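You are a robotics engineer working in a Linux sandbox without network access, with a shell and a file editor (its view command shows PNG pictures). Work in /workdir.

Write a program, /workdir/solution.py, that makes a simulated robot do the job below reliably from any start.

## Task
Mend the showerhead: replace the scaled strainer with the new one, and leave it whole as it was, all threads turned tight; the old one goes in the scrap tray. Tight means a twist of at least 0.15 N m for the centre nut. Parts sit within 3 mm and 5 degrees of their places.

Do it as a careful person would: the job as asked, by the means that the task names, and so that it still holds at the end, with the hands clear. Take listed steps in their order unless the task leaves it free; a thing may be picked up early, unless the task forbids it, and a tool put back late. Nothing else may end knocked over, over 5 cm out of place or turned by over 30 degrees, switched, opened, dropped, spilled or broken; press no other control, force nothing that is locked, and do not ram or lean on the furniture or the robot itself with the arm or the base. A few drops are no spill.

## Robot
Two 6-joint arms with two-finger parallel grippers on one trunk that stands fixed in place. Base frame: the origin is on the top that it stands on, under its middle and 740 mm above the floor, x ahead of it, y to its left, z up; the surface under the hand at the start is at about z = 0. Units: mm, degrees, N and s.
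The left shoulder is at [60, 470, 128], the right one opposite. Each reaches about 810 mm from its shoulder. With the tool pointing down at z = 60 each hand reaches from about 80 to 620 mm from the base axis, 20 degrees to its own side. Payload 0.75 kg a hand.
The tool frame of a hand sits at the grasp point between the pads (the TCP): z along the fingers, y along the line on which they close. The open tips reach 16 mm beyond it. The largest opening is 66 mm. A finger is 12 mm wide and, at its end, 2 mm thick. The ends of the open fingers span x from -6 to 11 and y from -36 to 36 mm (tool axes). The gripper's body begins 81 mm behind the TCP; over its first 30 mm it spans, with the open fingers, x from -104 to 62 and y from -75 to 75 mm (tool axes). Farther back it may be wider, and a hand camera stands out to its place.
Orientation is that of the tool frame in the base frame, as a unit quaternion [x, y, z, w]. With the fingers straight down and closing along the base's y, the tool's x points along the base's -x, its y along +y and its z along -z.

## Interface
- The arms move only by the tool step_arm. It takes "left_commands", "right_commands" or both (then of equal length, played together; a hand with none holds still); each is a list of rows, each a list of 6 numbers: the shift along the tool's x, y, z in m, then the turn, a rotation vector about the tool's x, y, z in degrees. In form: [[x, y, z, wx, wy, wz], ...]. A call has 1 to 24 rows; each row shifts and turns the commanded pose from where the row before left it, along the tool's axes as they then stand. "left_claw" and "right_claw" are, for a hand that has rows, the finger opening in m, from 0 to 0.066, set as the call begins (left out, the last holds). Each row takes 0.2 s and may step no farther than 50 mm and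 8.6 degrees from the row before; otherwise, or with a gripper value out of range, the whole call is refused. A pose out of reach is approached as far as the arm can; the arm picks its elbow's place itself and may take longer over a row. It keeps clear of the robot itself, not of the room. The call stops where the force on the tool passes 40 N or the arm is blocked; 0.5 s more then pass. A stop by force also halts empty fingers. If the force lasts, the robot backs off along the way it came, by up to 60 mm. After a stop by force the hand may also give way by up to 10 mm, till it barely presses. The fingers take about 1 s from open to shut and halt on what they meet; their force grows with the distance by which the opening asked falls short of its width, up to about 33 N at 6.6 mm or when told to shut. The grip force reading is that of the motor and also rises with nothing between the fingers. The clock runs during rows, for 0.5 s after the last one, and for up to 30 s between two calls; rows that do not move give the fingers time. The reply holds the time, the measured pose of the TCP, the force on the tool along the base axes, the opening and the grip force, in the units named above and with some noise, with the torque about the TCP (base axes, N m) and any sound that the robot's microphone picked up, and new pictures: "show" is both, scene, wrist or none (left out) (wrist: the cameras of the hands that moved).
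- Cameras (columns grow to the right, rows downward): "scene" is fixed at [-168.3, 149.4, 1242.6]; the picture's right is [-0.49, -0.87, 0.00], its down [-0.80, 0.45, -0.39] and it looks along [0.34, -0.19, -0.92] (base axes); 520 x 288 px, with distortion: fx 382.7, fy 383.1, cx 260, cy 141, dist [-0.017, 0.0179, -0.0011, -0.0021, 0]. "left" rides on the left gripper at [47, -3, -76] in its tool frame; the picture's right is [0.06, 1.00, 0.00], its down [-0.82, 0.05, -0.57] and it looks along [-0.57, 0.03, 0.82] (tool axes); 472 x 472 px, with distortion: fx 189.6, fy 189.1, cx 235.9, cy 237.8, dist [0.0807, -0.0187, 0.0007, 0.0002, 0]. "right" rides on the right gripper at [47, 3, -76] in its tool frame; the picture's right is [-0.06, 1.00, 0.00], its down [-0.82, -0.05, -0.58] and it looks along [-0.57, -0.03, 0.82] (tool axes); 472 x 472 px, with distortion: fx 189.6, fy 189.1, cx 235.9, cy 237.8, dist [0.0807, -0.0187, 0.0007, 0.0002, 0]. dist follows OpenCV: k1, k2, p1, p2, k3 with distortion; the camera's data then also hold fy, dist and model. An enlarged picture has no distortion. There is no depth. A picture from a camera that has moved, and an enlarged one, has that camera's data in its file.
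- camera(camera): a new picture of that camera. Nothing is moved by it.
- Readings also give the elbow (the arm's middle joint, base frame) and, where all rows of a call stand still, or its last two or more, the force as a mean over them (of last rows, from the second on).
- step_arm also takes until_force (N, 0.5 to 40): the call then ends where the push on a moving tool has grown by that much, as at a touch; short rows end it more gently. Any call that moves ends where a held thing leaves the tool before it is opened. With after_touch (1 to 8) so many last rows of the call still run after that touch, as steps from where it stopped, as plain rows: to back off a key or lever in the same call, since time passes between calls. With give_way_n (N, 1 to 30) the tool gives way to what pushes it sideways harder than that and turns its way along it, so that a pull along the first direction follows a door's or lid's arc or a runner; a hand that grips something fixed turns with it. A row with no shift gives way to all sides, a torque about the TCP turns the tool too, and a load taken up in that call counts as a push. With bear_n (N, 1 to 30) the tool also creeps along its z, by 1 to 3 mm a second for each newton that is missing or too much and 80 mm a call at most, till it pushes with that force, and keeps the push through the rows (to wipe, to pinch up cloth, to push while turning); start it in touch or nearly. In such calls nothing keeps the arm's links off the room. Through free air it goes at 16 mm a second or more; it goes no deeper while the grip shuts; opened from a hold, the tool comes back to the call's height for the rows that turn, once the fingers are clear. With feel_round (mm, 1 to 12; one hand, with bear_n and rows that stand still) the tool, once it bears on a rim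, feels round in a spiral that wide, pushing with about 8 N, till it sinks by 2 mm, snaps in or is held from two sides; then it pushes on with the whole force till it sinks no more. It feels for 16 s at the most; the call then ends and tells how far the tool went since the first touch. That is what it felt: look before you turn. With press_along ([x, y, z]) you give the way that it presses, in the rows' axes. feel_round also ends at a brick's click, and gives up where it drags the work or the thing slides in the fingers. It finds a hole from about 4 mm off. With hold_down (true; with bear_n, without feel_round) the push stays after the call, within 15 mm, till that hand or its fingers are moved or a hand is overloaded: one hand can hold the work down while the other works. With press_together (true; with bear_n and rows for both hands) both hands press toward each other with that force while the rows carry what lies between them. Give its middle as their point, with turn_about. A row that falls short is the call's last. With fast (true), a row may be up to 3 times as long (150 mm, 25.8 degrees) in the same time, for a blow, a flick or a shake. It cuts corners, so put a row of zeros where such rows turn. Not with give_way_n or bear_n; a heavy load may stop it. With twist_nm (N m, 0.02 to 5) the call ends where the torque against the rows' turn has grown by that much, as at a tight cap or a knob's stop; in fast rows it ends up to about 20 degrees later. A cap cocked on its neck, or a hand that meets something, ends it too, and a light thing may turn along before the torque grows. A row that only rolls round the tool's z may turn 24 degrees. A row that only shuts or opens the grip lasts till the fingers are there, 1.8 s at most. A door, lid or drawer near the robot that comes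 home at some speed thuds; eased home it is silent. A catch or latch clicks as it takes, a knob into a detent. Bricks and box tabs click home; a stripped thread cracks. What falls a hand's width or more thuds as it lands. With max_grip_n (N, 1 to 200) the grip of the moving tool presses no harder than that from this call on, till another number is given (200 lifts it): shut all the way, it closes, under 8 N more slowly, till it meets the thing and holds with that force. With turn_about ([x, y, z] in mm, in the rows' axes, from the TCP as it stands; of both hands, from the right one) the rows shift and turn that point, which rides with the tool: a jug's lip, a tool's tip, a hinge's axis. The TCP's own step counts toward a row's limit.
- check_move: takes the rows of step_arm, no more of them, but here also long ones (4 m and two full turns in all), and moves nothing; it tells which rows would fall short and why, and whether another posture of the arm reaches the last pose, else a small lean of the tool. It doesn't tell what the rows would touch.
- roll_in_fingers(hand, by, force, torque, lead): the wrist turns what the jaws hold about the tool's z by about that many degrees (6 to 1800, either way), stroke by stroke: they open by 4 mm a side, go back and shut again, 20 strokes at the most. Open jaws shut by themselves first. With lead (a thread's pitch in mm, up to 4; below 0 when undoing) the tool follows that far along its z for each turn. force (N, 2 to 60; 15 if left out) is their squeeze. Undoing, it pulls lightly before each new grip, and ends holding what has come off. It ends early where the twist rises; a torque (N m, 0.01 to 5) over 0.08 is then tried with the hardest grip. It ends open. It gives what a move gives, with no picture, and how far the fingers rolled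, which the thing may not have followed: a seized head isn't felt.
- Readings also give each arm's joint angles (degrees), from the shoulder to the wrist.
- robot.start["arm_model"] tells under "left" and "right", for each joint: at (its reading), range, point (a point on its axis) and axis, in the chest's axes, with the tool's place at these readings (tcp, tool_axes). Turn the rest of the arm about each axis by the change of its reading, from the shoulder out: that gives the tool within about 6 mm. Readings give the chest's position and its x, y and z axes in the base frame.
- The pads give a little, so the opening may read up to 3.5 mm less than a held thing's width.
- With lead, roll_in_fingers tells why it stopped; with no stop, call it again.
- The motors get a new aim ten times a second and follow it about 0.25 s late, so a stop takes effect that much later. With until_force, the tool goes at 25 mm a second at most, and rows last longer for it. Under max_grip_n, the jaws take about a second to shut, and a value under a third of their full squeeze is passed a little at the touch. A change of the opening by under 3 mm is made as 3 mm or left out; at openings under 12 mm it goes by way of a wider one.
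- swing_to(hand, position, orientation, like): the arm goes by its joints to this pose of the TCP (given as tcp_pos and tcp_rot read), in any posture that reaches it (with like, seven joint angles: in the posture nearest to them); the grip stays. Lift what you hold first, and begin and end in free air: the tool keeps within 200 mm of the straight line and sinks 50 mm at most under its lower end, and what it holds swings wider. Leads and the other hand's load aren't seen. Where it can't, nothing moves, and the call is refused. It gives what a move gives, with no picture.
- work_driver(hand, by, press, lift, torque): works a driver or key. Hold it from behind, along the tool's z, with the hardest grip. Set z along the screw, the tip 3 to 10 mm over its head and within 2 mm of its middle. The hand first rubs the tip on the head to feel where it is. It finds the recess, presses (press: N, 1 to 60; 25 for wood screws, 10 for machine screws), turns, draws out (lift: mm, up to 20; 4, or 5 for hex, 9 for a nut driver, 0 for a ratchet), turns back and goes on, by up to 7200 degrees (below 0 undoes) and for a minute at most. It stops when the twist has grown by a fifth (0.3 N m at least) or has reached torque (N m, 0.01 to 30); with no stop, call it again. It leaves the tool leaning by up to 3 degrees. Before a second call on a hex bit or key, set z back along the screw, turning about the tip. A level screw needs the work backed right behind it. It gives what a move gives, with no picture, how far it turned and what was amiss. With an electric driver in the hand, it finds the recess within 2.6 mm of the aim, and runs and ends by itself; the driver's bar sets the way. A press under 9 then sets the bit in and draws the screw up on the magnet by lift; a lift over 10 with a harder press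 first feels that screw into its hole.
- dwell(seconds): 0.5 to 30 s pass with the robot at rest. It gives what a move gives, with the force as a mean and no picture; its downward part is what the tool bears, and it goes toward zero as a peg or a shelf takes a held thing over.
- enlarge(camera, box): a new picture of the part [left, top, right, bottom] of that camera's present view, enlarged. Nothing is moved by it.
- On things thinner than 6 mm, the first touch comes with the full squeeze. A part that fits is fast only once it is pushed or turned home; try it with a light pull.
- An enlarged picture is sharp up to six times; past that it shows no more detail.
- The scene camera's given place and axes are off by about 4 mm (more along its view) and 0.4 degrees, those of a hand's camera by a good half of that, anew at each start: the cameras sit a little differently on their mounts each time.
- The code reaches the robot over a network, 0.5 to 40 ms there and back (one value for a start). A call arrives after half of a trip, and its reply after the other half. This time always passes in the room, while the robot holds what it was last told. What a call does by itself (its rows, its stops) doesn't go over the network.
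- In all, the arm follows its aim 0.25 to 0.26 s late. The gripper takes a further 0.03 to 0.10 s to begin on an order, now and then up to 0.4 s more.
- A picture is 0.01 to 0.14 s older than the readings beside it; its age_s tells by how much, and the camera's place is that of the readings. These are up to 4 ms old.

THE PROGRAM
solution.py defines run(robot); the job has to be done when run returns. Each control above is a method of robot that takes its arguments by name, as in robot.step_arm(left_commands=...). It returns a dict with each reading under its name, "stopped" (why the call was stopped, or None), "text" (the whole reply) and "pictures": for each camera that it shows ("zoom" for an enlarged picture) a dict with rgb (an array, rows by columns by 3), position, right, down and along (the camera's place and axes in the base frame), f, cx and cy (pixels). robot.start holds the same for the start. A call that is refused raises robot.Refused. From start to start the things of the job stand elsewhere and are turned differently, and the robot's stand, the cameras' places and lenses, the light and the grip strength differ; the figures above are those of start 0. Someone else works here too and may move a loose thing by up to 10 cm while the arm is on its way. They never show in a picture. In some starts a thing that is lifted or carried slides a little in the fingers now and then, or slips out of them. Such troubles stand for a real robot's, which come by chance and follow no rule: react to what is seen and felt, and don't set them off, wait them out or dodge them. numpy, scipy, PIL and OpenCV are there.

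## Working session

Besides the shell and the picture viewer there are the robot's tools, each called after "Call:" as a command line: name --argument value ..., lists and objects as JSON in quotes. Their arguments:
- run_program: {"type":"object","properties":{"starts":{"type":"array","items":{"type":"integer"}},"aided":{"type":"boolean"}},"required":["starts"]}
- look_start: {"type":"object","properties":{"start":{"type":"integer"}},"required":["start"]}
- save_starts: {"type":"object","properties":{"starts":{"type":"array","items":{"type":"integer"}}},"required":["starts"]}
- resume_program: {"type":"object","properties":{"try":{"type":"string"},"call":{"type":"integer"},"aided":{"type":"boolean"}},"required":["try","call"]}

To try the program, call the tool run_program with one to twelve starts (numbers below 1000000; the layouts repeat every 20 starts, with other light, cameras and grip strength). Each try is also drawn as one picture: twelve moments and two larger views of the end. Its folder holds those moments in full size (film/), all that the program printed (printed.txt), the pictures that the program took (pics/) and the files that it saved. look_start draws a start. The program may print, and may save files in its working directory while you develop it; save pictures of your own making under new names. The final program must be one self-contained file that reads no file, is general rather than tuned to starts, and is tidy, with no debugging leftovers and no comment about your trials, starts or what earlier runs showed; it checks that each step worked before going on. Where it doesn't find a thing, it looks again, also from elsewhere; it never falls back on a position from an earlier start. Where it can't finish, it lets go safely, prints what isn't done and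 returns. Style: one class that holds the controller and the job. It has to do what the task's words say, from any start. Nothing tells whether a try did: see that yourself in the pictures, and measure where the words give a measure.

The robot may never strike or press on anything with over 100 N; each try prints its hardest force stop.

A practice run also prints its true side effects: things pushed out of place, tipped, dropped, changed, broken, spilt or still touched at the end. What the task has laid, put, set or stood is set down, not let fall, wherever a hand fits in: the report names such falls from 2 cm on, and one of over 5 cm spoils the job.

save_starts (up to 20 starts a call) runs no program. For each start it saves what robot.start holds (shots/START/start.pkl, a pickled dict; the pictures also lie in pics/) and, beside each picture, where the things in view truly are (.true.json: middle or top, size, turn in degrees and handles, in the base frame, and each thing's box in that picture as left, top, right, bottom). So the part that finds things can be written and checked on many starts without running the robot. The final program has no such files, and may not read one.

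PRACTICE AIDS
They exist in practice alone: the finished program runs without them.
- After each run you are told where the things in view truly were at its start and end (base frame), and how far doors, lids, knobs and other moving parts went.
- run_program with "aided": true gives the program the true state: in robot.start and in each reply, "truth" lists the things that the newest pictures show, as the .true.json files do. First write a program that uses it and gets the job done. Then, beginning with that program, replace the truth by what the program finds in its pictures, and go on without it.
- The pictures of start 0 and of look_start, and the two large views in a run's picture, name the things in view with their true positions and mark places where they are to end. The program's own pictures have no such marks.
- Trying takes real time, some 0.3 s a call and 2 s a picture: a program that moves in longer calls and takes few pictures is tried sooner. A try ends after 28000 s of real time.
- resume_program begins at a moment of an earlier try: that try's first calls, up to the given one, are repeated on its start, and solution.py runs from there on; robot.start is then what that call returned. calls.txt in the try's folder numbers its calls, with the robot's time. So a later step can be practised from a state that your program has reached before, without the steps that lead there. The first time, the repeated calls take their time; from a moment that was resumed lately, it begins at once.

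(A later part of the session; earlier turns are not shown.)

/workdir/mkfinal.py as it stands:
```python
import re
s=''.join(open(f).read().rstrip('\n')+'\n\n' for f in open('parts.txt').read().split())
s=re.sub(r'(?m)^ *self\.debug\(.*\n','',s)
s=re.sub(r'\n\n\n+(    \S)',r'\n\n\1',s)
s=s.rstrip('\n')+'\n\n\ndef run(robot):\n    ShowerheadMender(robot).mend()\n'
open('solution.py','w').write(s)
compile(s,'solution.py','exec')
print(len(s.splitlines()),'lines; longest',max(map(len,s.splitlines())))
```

View /workdir/runs/069_start56/film.png

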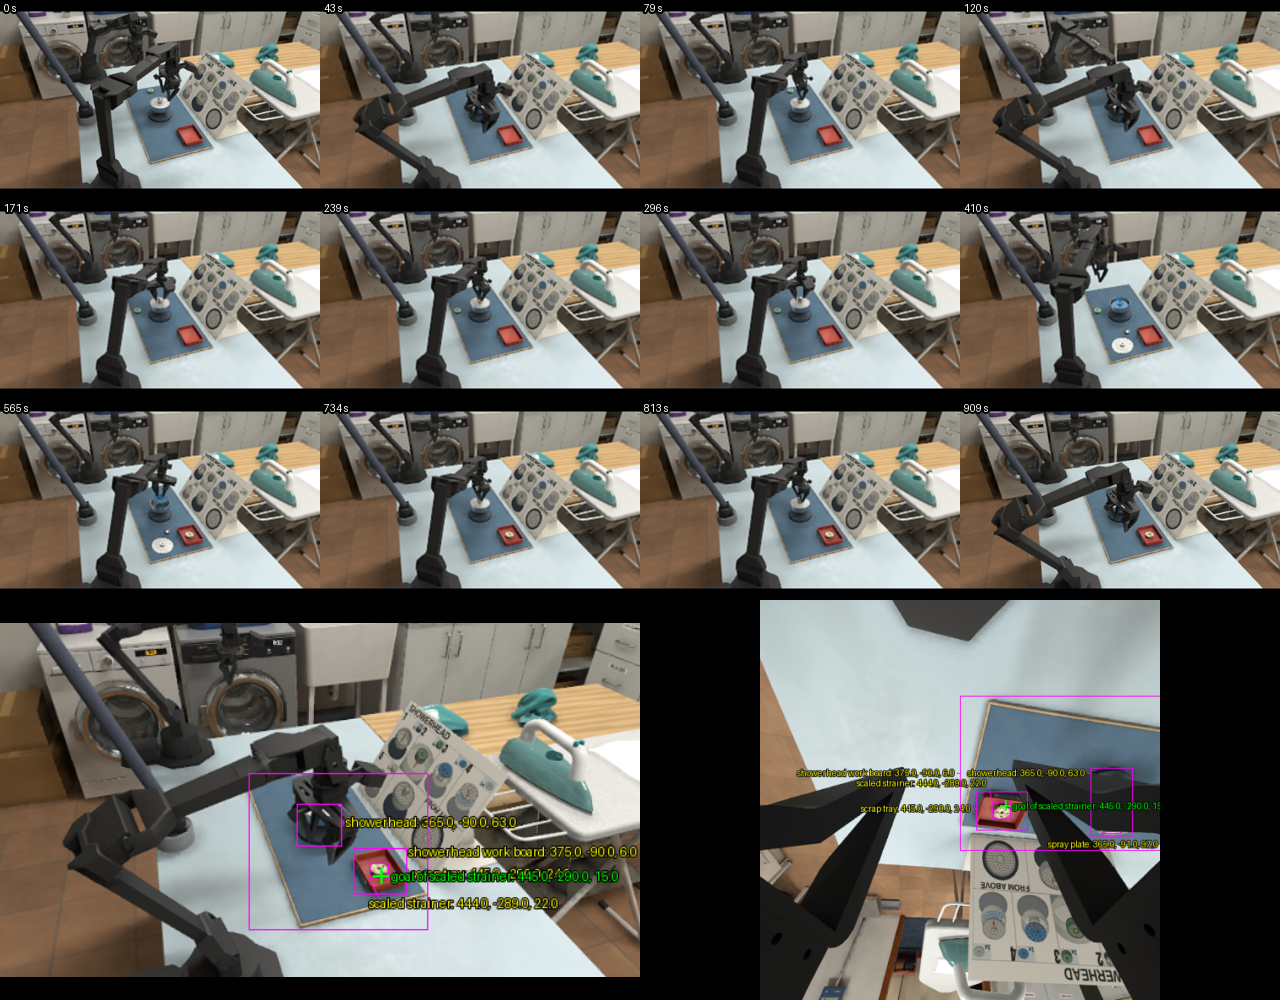

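```bash
cd /workdir && python3 mkfinal.py && wc -l solution.py && python3 -m pyflakes solution.py; grep -n -i -E "truth|debug|imwrite|open\(|pickle|\.save|start ?[0-9]|trial|earlier run|TODO" solution.py | head -30; mkdir -p v070 && cp solution.py p_*.py v070/
```

```text
1521 lines; longest 120
1521 solution.py
python3.13: No module named pyflakes
```

```bash
cd /workdir && sed -n 1,520p solution.py
```

```text
"""Mend a showerhead: take it apart, swap the strainer, and put it together again.

Lengths are in mm and angles in degrees, but joint angles in radians. The place of a part is
the middle of its underside. A hold is the pose of a part in the frame of the tool that has it.
"""
import contextlib
import itertools
from types import SimpleNamespace

import cv2
import numpy as np
from scipy import ndimage, signal
from scipy.optimize import least_squares
from scipy.spatial import cKDTree
from scipy.spatial.transform import Rotation

UP = np.array([0.0, 0.0, 1.0])


def turn(degrees):
    """The rotation matrix of a rotation vector."""
    return Rotation.from_rotvec(degrees, degrees=True).as_matrix()


def turn_of(matrix):
    """The rotation vector of a rotation matrix."""
    return Rotation.from_matrix(matrix).as_rotvec(degrees=True)


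def norm(vectors):
    return np.linalg.norm(vectors, axis=-1)


def unit(vectors):
    return vectors / norm(vectors)[..., None]


def apart(one, other):
    """The distance between points as seen from above."""
    return norm((one - other)[..., :2])


def wrap(angle, period=360.0):
    return (angle + period / 2) % period - period / 2


def level(point, z):
    return np.array([point[0], point[1], z], float)


def pointing_down(yaw, lean=0.0):
    """Tool axes with the fingers down and the camera facing along the heading yaw."""
    return turn(UP * yaw) @ turn([0, -lean, 0]) @ np.diag([-1.0, 1.0, -1.0])


def heading(axes):
    return np.degrees(np.arctan2(-axes[0, 1], axes[1, 1]))


def tilt(axes):
    """The angle between the z axis and the plumb line."""
    return np.degrees(np.arcsin(min(norm(axes[:2, 2]), 1.0)))


def ring(radius, count):
    angles = 2 * np.pi * np.arange(count) / count
    return radius * np.c_[np.sin(angles), -np.cos(angles), np.zeros(count)]


def grid(centre, count, pitch):
    """A level square of points, count steps to each side of the centre."""
    steps = pitch * np.arange(-count, count + 1)
    return centre + np.stack(np.meshgrid(steps, steps, [0], indexing="ij"), -1)[:, :, 0]


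def gripper(opening):
    """Points on sections through a gripper with this opening, in tool axes."""
    side = opening / 2
    sections = [(-2, 9, side + 2.5, 14), (-9, 13, side + 9, -7), (-16, 18, side + 16, -28), (-27, 27, side + 25, -55),
                (-27, 27, 77, -78), (36, 62, 13, -74), (-120, -65, 30, -93), (-40, 40, 40, -170)]
    return np.array([[x, y, z] for low, high, half, z in sections
                     for x in np.linspace(low, high, 5) for y in np.linspace(-half, half, 9)])


# The robot: its moving joints, their dead bands, their sag for each mm of lever, and, in tool axes,
# the middle of the pads and of the fingertips.
JOINTS = [0, 1, 3, 4, 5, 6]
PLAY = np.radians([0.15, 0.47, 0.25, 0.2, 0.22, 0.18])
SAG = np.radians([0, 1.29, 0.42, 0, 0, 0]) / 500
PAD, TIPS = 11.0, np.array([3.0, 0.0, 16.0])

# Heights in the base frame.
BOARD, TRAY_FLOOR, TRAY_RIM = 11.0, 15.0, 36.0
BOWL_RIM, NEARLY_HOME, THREAD_START, STUD_TOP, TRAVEL, HOIST = 94.0, 105.2, 110.0, 115.0, 153.0, 230.0
STUD_FACE = (2.0, 0.0)

# The centre nut: lead per turn, wrist stroke, radius and height of its dome's edge, and, in N m,
# the twist that counts as tight and the one that it is given.
LEAD, STROKE, DOME = 1.0, 270.0, (12.4, 14.0)
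TIGHT, SNUG = 0.15, 0.27

# The parts. seat: height of the underside in the showerhead. circles: round edges, as radius and
# height. holes: drilled pattern, which repeats after the angle period. tint: a colour that the top
# must have, as radius, weights on the logarithms of red, green and blue, and least value.
# pads: height of the grip. width: finger gap when held. bias: place along the tool's x.
STRAINER = dict(seat=63.0, radius=20.0, edges=[(19.8, 7), (19.8, -7), (3.5, 7), (3.5, -7)], holes=None,
                pads=9.5, width=38.9, opening=55, force=18, bias=3.0)
DISC = dict(pads=10.5, width=21.7, opening=42, force=25, bias=3.0)
PARTS = dict(
    nut=dict(name="centre nut", seat=104.0, radius=14.0, circles=[(12.8, 14)], holes=None,
             edges=[(13, 7), (13, -7), (3, -7)],
             tint=(7, [1, 0, -1], -0.15), pads=7.5, width=25.0, opening=42, force=25, bias=0.6),
    plate=dict(DISC, name="spray plate", seat=90.0, radius=48.0, circles=[(47.8, 3), (12, 14), (3.5, 14)],
               edges=[(48, 1.5), (48, -1.5), (12, 12.5), (3.5, 12.5), (3.5, -1.5)],
               holes=np.vstack([ring(19, 12), ring(27, 18), ring(35, 24), ring(43, 30)]) + 3 * UP,
               hole=0.9, period=60, tint=(31, [1, 0, -1], -0.2)),
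    spreader=dict(DISC, name="water spreader", seat=77.0, radius=40.0, circles=[(39.9, 3), (12, 13), (3.5, 13)],
                  edges=[(40, 1.5), (40, -1.5), (12, 11.5), (3.5, 11.5), (3.5, -1.5)],
                  holes=np.vstack([ring(20.95, 12), ring(32.9, 12)]) + 3 * UP,
                  hole=1.9, period=30, tint=(27, [-1, 0, 1], 0.15)),
    old=dict(STRAINER, name="scaled strainer", circles=[(19.8, 13.5), (3.5, 14)], tint=(12, [1, 0, -1], 0.17)),
    new=dict(STRAINER, name="new strainer", circles=[(17, 14), (19.6, 13.5), (7, 14), (3.5, 14)],
             tint=(5.3, [-0.5, 1, -0.5], 0.12)))


class ShowerheadMender:
    """The controller of both arms, their eyes, and the job."""

    def __init__(self, robot):
        self.robot = robot
        self.state = robot.start
        self.left, self.right = self.make_arm("left", 1), self.make_arm("right", -1)
        self.main, self.helper = self.right, self.left
        self.parts = [SimpleNamespace(**sizes, place=None, axes=np.eye(3), yaw=None, spot=None, fitted=key != "new")
                      for key, sizes in PARTS.items()]
        self.nut, self.plate, self.spreader, self.old, self.new = self.parts
        self.head = self.tray = None
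        self.board = grid(np.array([300, 0, BOARD]), 100, 4.0)
        self.bare = np.zeros(self.board.shape[:2], bool)
        self.far_edge = 0.0
        self.nut_height = self.nut.seat
        self.idle_torques = []

    # ------------------------------------------------------------------ kinematics

    def make_arm(self, name, side):
        model = self.state["arm_model"][name]
        chest = np.array(self.state["chest position"])
        axes = np.array(model["axis"])[JOINTS]
        arm = SimpleNamespace(
            name=name, side=side, home=np.radians(model["at"])[JOINTS],
            points=np.array(model["point"])[JOINTS] + chest, axes=axes / norm(axes)[:, None],
            limits=np.radians(model["range"])[JOINTS], tcp=np.array(model["tcp"]) + chest,
            tool=turn(turn_of(np.array(model["tool_axes"]).T)),
            offsets=np.zeros(6), mount=np.zeros(6), part=None, hold=None)
        # The wrist stays bent: stretched out, its other two joints fall into one line.
        arm.limits[4, 0] = np.radians(14)
        arm.aim = self.joints(arm)
        arm.lens = self.in_tool(arm, self.make_view(self.state["pictures"][name]))
        return arm

    @staticmethod
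    def forward(arm, joints):
        """Tool position, tool axes and Jacobian at these joint angles."""
        axes, shift, lines, points = np.eye(3), np.zeros(3), [], []
        turns = turn(arm.axes * np.degrees(joints - arm.home)[:, None])
        for axis, point, joint_turn in zip(arm.axes, arm.points, turns):
            lines.append(axes @ axis)
            points.append(axes @ point + shift)
            shift = shift + axes @ (point - joint_turn @ point)
            axes = axes @ joint_turn
        tcp, lines = axes @ arm.tcp + shift, np.array(lines)
        return tcp, axes @ arm.tool, np.vstack([np.cross(lines, tcp - np.array(points)).T, lines.T])

    def inverse(self, arm, position, axes, seed):
        """The joint readings that truly put the tool at this pose; None if out of reach."""
        joints = np.array(seed, float)
        for _ in range(40):
            tcp, tool, jacobian = self.forward(arm, joints + arm.offsets)
            error = np.r_[position - tcp, np.radians(turn_of(axes @ tool.T))]
            if np.abs(error).max() < 1e-3:
                joints[5] = wrap(joints[5], 2 * np.pi)
                room = np.minimum(joints - arm.limits[:, 0], arm.limits[:, 1] - joints)
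                return joints if np.all(room > np.radians([3, 3, 10, 3, 3, 3])) else None
            step = np.linalg.lstsq(jacobian, error, rcond=None)[0]
            joints += step * min(1.0, 0.3 / np.abs(step).max())
        return None

    def posture(self, arm, position, axes):
        """The joint readings for a pose, in the posture that the arm started in; None if out of reach."""
        seed = arm.home.copy()
        seed[5] = arm.side * np.radians(wrap(heading(axes) - self.bearing(arm, position)))
        return self.inverse(arm, position, axes, seed)

    def reaches(self, arm, position, axes):
        return self.posture(arm, position, axes) is not None

    def joints(self, arm):
        """The joint readings, refined by the tool's pose reading."""
        joints = np.radians(self.state[arm.name + "_joint angles"])[JOINTS]
        tcp, tool, jacobian = self.forward(arm, joints)
        axes = Rotation.from_quat(self.state[arm.name + "_tcp_rot"]).as_matrix()
        error = np.r_[self.state[arm.name + "_tcp_pos"] - tcp, np.radians(turn_of(axes @ tool.T))]
        weights = np.repeat([1 / 150, 0.7], 3)
        system = np.vstack([jacobian * weights[:, None], np.eye(6)])
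        return joints + np.linalg.lstsq(system, np.r_[error * weights, np.zeros(6)], rcond=None)[0]

    def pose(self, arm):
        """Where the tool truly is, as far as the calibration tells."""
        return self.forward(arm, self.joints(arm) + arm.offsets)[:2]

    def gap(self, arm):
        return self.state[arm.name + "_finger_gap"]

    @staticmethod
    def bearing(arm, point):
        """The heading from the shoulder to a point: the middle of the wrist's range there."""
        way = point - arm.points[0]
        return np.degrees(np.arctan2(way[1], way[0]))

    @staticmethod
    def inward(arm, point):
        return level(arm.points[0] - point, 0) / apart(arm.points[0], point)

    def nearer_arm(self, point):
        return min(self.left, self.right, key=lambda arm: apart(arm.points[0], point))

    # ------------------------------------------------------------------ motion

    def call(self, control, **arguments):
        try:
            reply = getattr(self.robot, control)(**arguments)
        except self.robot.Refused as refusal:
            raise RuntimeError(f"the robot refused: {refusal}") from refusal
        if "left_tcp_pos" in reply:
            self.state = reply
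        return reply

    def command_for(self, arm, joints):
        """The pose to ask for, so that the arm sags to these joint angles under its weight."""
        return self.forward(arm, joints + SAG * self.forward(arm, joints)[2][2])

    def play(self, arm, joints):
        """How far the joints trail their commands by friction, which grows with their load."""
        return PLAY - 0.5 * SAG * self.forward(arm, joints)[2][2]

    def drive(self, arm, path, claw=None, **options):
        """Lead the command through these joint angles. False if the call was stopped."""
        if claw is not None:
            options[arm.name + "_claw"] = claw / 1000
        for first in range(0, len(path), 24):
            rows = options[arm.name + "_commands"] = []
            tcp, tool, _ = self.command_for(arm, arm.aim)
            for joints in path[first:first + 24]:
                position, axes, jacobian = self.command_for(arm, joints)
                # The robot takes rows to 0.1 mm and 0.01 degrees; the rest is carried over.
                shift, spin = np.round(tool.T @ (position - tcp), 1), np.round(turn_of(tool.T @ axes), 2)
                tcp, tool = tcp + tool @ shift, tool @ turn(spin)
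                rows.append(np.r_[shift / 1000, spin].tolist())
            reply = self.call("step_arm", **options)
            rest = np.r_[tcp - position, np.radians(turn_of(tool @ axes.T))]
            arm.aim = joints + np.linalg.lstsq(jacobian, rest, rcond=None)[0]
            if reply["stopped"] or "out of reach" in reply["text"]:
                arm.aim = self.joints(arm)
                return False
        return True

    def follow(self, arm, commands, **options):
        """Drive the arm and let it come to rest; a stop is a mishap."""
        if not self.drive(arm, commands + commands[-1:], **options):
            raise RuntimeError(self.state["stopped"] or f"the {arm.name} hand fell short")

    def glide(self, arm, path, **options):
        """Take the joints through these angles, leading each moving joint by its dead band."""
        lead, play, commands = np.zeros(6), self.play(arm, path[-1]), []
        for before, after in zip(path, path[1:]):
            former, lead = lead, np.clip(lead + np.degrees(after - before) / 0.04, -1, 1)
            if not commands or np.sum(lead * former < 0) > 2:
                commands.append(before + 0.7 * lead * play)
            commands.append(after + lead * play)
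        self.follow(arm, commands, **options)

    @staticmethod
    def between(start, end, degrees):
        """Joint angles from one posture to another, in steps of this size at most."""
        return list(np.linspace(start, end, int(np.degrees(norm(end - start)) / degrees) + 2))

    def plan(self, arm, position, axes, step):
        """Joint angles along the straight way to a pose; None if it is out of reach."""
        tcp, tool = self.pose(arm)
        middle = self.bearing(arm, tcp)
        start = middle + wrap(heading(tool) - middle)
        middle = self.bearing(arm, position)
        spin = middle + wrap(heading(axes) - middle) - start
        lean = turn_of(turn(-UP * spin) @ axes @ tool.T)
        count = int(max(norm(position - tcp) / step, abs(spin) / 6.5 + norm(lean) / 4.5, 1)) + 1
        path = [self.joints(arm)]
        for share in np.arange(1, count + 1) / count:
            path.append(self.inverse(arm, tcp + share * (position - tcp),
                                     turn(UP * spin * share) @ turn(lean * share) @ tool, path[-1]))
            if path[-1] is None:
                return None
        return path

    def move(self, arm, position, axes=None, step=22.0, **options):
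        """Go straight to a pose or, high up and near the end of the reach, joint by joint."""
        tcp, tool = self.pose(arm)
        axes = tool if axes is None else axes
        path = self.plan(arm, position, axes, step)
        if path is None and min(tcp[2], position[2]) > TRAVEL - 10 and self.reaches(arm, position, axes):
            path = self.between(self.joints(arm), self.posture(arm, position, axes), 3.0)
        if path is None:
            raise RuntimeError(f"the {arm.name} hand cannot reach {np.round(position)}")
        self.glide(arm, path, **options)

    def slope(self, arm, joints):
        """The joint changes that lower the pads by 1 mm with every joint on the move, so that none sticks."""
        _, tool, jacobian = self.forward(arm, joints + arm.offsets)
        levers = jacobian[:3] + np.cross(jacobian[3:].T, tool[:, 2] * PAD).T
        change = np.array([140 / norm(levers[:, 0]), 0.55, 1.1, 0, 0, 0.6])
        change[3:5] = np.linalg.solve(levers[:2, 3:5], -levers[:2] @ change)
        change /= -(levers[2] @ change)
        # A hand that leans far over would swing too much that way, so it goes straight down.
        return change if abs(change).max() < np.radians(0.45) else np.linalg.solve(jacobian, np.r_[-UP, 0, 0, 0])

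    def sink(self, arm, depth):
        """Lower the pads by a few mm in one step, or raise them."""
        joints = self.joints(arm)
        change = depth * self.slope(arm, joints)
        self.follow(arm, [joints + change + np.sign(change) * self.play(arm, joints)])

    def settle(self, arm, place, axes, offset, across, height=1.2):
        """In free air, bring a point of the tool down on a place, over and over till it is as near as asked."""
        target = self.inverse(arm, place - axes @ offset, axes, self.joints(arm))
        if target is None:
            raise RuntimeError(f"the {arm.name} hand cannot reach {np.round(place)}")
        slope = self.slope(arm, target)
        for done in range(20):
            way_down = [target - above * slope for above in (18, 8, 0)]
            self.glide(arm, self.between(self.joints(arm), way_down[0], 5.0) + way_down)
            tcp, tool = self.pose(arm)
            error = place - tcp - tool @ offset
            if done > 1 and max(norm(error[:2]), -error[2]) > 6:
                break
            arm.aim -= 0.3 * (target - self.joints(arm))
            slack = max(1.0, done / 8)
            if norm(error[:2]) < across * slack and abs(error[2]) < height * slack:
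                return
        raise RuntimeError(f"the {arm.name} hand does not get to {np.round(place)}")

    def overhead(self, arm, position, axes):
        """The point for travelling over a position, drawn in a little where the arm is too short."""
        point = level(position, max(position[2], TRAVEL))
        for drawn in np.outer(np.arange(0, 21 + point[2] - TRAVEL, 4), self.inward(arm, point)):
            if self.reaches(arm, point + drawn, axes):
                return point + drawn
        return point

    def rise(self, arm):
        """Go up, clear of everything on the board: straight or, near the end of the reach, from the shoulder."""
        joints = self.joints(arm)
        tcp, tool, jacobian = self.forward(arm, joints + arm.offsets)
        if tcp[2] < TRAVEL - 5:
            lifted = joints + [0, (TRAVEL - tcp[2]) / jacobian[2, 1], 0, 0, 0, 0]
            path = self.plan(arm, self.overhead(arm, tcp, tool), tool, 12.0)
            self.glide(arm, path or self.between(joints, lifted, 1.5))

    def withdraw(self, arm):
        """Take a hand out of the way, to its own side."""
        rest = level(arm.points[0] + [190, -40 * arm.side, 0], 260)
        if apart(self.pose(arm)[0], rest) > 30:
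            self.rise(arm)
            self.move(arm, rest, pointing_down(self.bearing(arm, rest)), step=30.0)

    def travel(self, arm, position, axes, **options):
        """Go up, across and down to a pose, with the other hand out of the way."""
        self.withdraw(self.left if arm is self.right else self.right)
        tcp, tool = self.pose(arm)
        if apart(position, tcp) > 6 or norm(turn_of(axes @ tool.T)) > 5:
            self.rise(arm)
            if position[2] < TRAVEL - 5:
                self.move(arm, self.overhead(arm, position, axes), axes, **options)
        self.move(arm, position, axes, step=22.0 if position[2] > TRAVEL - 5 else 12.0, **options)

    def relax(self, arm):
        """Make the arm neither push nor pull."""
        self.drive(arm, [self.joints(arm)])

    def jaws(self, arm, opening, **options):
        self.drive(arm, [arm.aim] * 2, claw=opening, **options)

    def twist(self, arm, degrees, rise=0.0, pace=20.0, **options):
        """Roll the wrist, anticlockwise from above, while the command rises by so much."""
        count = int(abs(degrees) / pace) + 1
        change = np.zeros(6)
        change[1] = rise / self.forward(arm, arm.aim)[2][2, 1]
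        start = arm.aim + change
        change = np.radians([0, 0, 0, 0, 0, arm.side * degrees])
        return self.drive(arm, [start + change * i / count for i in range(count + 1)], **options)

    # ------------------------------------------------------------------ cameras

    @staticmethod
    def make_view(picture):
        axes = np.array([picture["right"], picture["down"], picture["along"]]).T
        return SimpleNamespace(
            rgb=picture["rgb"], position=np.array(picture["position"], float), axes=turn(turn_of(axes)),
            focal=np.array([picture["f"], picture.get("fy", picture["f"])]),
            centre=np.array([picture["cx"], picture["cy"]]),
            dist=np.array(picture.get("dist", np.zeros(5)), float))

    @staticmethod
    def placed(view, position, axes):
        return SimpleNamespace(**{**vars(view), "position": position, "axes": axes})

    def in_tool(self, arm, view):
        """A hand camera's view, from the frame of the readings into the tool's."""
        tcp, tool, _ = self.forward(arm, self.joints(arm))
        return self.placed(view, tool.T @ (view.position - tcp), tool.T @ view.axes)

    def in_room(self, arm, view):
        """A hand camera's view, from the tool's frame into the calibrated base frame."""
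        tcp, tool = self.pose(arm)
        return self.placed(view, tcp + tool @ (view.position + arm.mount[:3]),
                           tool @ turn(arm.mount[3:]) @ view.axes)

    @staticmethod
    def project(view, points):
        local = (points - view.position) @ view.axes
        depth = np.maximum(local[..., 2], 1.0)
        x, y = local[..., 0] / depth, local[..., 1] / depth
        k1, k2, p1, p2, _ = view.dist
        square = np.minimum(x * x + y * y, 3.5)
        gain = 1 + k1 * square + k2 * square ** 2
        return view.centre + view.focal * np.stack([
            x * gain + 2 * p1 * x * y + p2 * (square + 2 * x * x),
            y * gain + 2 * p2 * x * y + p1 * (square + 2 * y * y)], -1)

    @staticmethod
    def on_plane(view, pixels, z):
        """Where the rays through these pixels meet the level z."""
        plain = (np.reshape(pixels, (-1, 1, 2)) - view.centre) / view.focal
        plain = cv2.undistortPoints(plain, np.eye(3), view.dist).reshape(-1, 2)
        rays = np.c_[plain, np.ones(len(plain))] @ view.axes.T
        return view.position + rays * ((z - view.position[2]) / np.minimum(rays[:, 2], -1e-6))[:, None]

    def picture(self, arm):
        reply = self.call("camera", camera=arm.name)
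        return self.in_room(arm, self.in_tool(arm, self.make_view(reply["pictures"][arm.name])))

    def look(self, arm, point, radius):
        """An enlarged picture, by this hand's camera, of a ball round the point."""
        lens = self.in_room(arm, arm.lens)
        size = lens.rgb.shape[0]
        rim = ring(radius, 16)
        pixels = self.project(lens, point + np.vstack([rim + UP * radius / 3, rim - UP * radius / 3]))
        low, high = np.clip([pixels.min(0), pixels.max(0)], 0, size)
        width = int(np.clip((high - low).max(), size / 6, size - 2))
        corner = np.clip((low + high - width) / 2, 0, size - width).astype(int)
        reply = self.call("enlarge", camera=arm.name, box=np.r_[corner, corner + width].tolist())
        return self.in_room(arm, self.in_tool(arm, self.make_view(reply["pictures"]["zoom"])))

    def sample(self, view, points, pitch):
        """The colours at a grid of points, and which of the points are in the picture."""
        pixels = self.project(view, points).astype(np.float32)
        spread = pitch * view.focal[0] / np.median(norm(points - view.position))
        rgb = cv2.GaussianBlur(view.rgb.astype(np.float32), (0, 0), max(0.7, 0.6 * spread))
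        colours = cv2.remap(rgb, pixels[..., 0], pixels[..., 1], cv2.INTER_CUBIC, borderMode=cv2.BORDER_REPLICATE)
        inside = np.all((pixels > 1) & (pixels < np.array(rgb.shape[1::-1]) - 2), -1)
        return colours, inside & ((points - view.position) @ view.axes[:, 2] > 10)

    # ------------------------------------------------------------------ shapes in a picture

    def circle_votes(self, view, circles, centre, reach, pitch):
        """For each place round the centre, how well edges follow these level circles about it."""
        votes, count = 0, int(reach / pitch)
        for radius, height in circles:
            rim = int(radius / pitch) + 3
            colours, inside = self.sample(view, grid(centre + UP * height, count + rim, pitch), pitch)
            dx, dy = np.gradient(cv2.GaussianBlur(colours, (0, 0), 0.7), axis=(0, 1))
            edges = ((dx + 1j * dy) ** 2).sum(2) / ((dx * dx + dy * dy).sum(2) + 25) * inside
            offsets = grid(np.zeros(3), rim, 1.0) @ [1, 1j, 0]
            band = np.exp(-((np.abs(offsets) - radius / pitch) / 1.2) ** 2)
            kernel = band / band.sum() * np.exp(-2j * np.angle(offsets))
            votes = votes + signal.fftconvolve(edges, kernel, "valid").real / len(circles)
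        return grid(centre, count, pitch), votes

    def fit_circles(self, view, circles, guess, reach, depth=0.05):
        """The place of an upright thing with these round edges; depth is the doubt in its height."""
        pixel = norm(guess - view.position) / view.focal[0]
        places, votes = self.circle_votes(view, circles, guess, reach, max(pixel, reach / 60, 0.03 * min(circles)[0]))
        centre = places.reshape(-1, 3)[votes.argmax()]
        spokes = ring(1, 90)
        for width in (1.3, 0.8):
            steps = np.linspace(-1, 1, 33) * max(width * min(1, min(circles)[0] / 3), 2.5 * pixel)
            found = []
            for radius, height in circles:
                points = centre + UP * height + spokes[:, None] * (radius + steps)[:, None]
                colours, inside = self.sample(view, points, pixel)
                slope = norm(ndimage.gaussian_filter1d(colours, 2, axis=1, order=1, mode="nearest"))
                peak = slope.argmax(1)
                sharp = inside.all(1) & (abs(peak - 16) < 12) & (slope.max(1) * pixel / (steps[1] - steps[0]) > 3)
                found += [(*points[i, peak[i]], radius, height) for i in np.nonzero(sharp)[0]]
            if len(found) < 20:
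                return None
            found = np.array(found)
            rays = found[:, :3] - view.position

            def misses(place):
                points = view.position + rays * ((place[2] + found[:, 4] - view.position[2]) / rays[:, 2])[:, None]
                return norm((points - place)[:, :2]) - found[:, 3]

            def cost(place):
                miss = misses(place) / max(0.15, 0.5 * pixel)
                return np.r_[np.sign(miss) * np.sqrt(np.log1p(miss ** 2)), (place[2] - guess[2]) / depth]

            centre = least_squares(cost, centre).x
        share = np.sum(abs(misses(centre)) < max(0.35, pixel)) / (len(spokes) * len(circles))
        return SimpleNamespace(place=centre, axes=np.eye(3), share=share)
```

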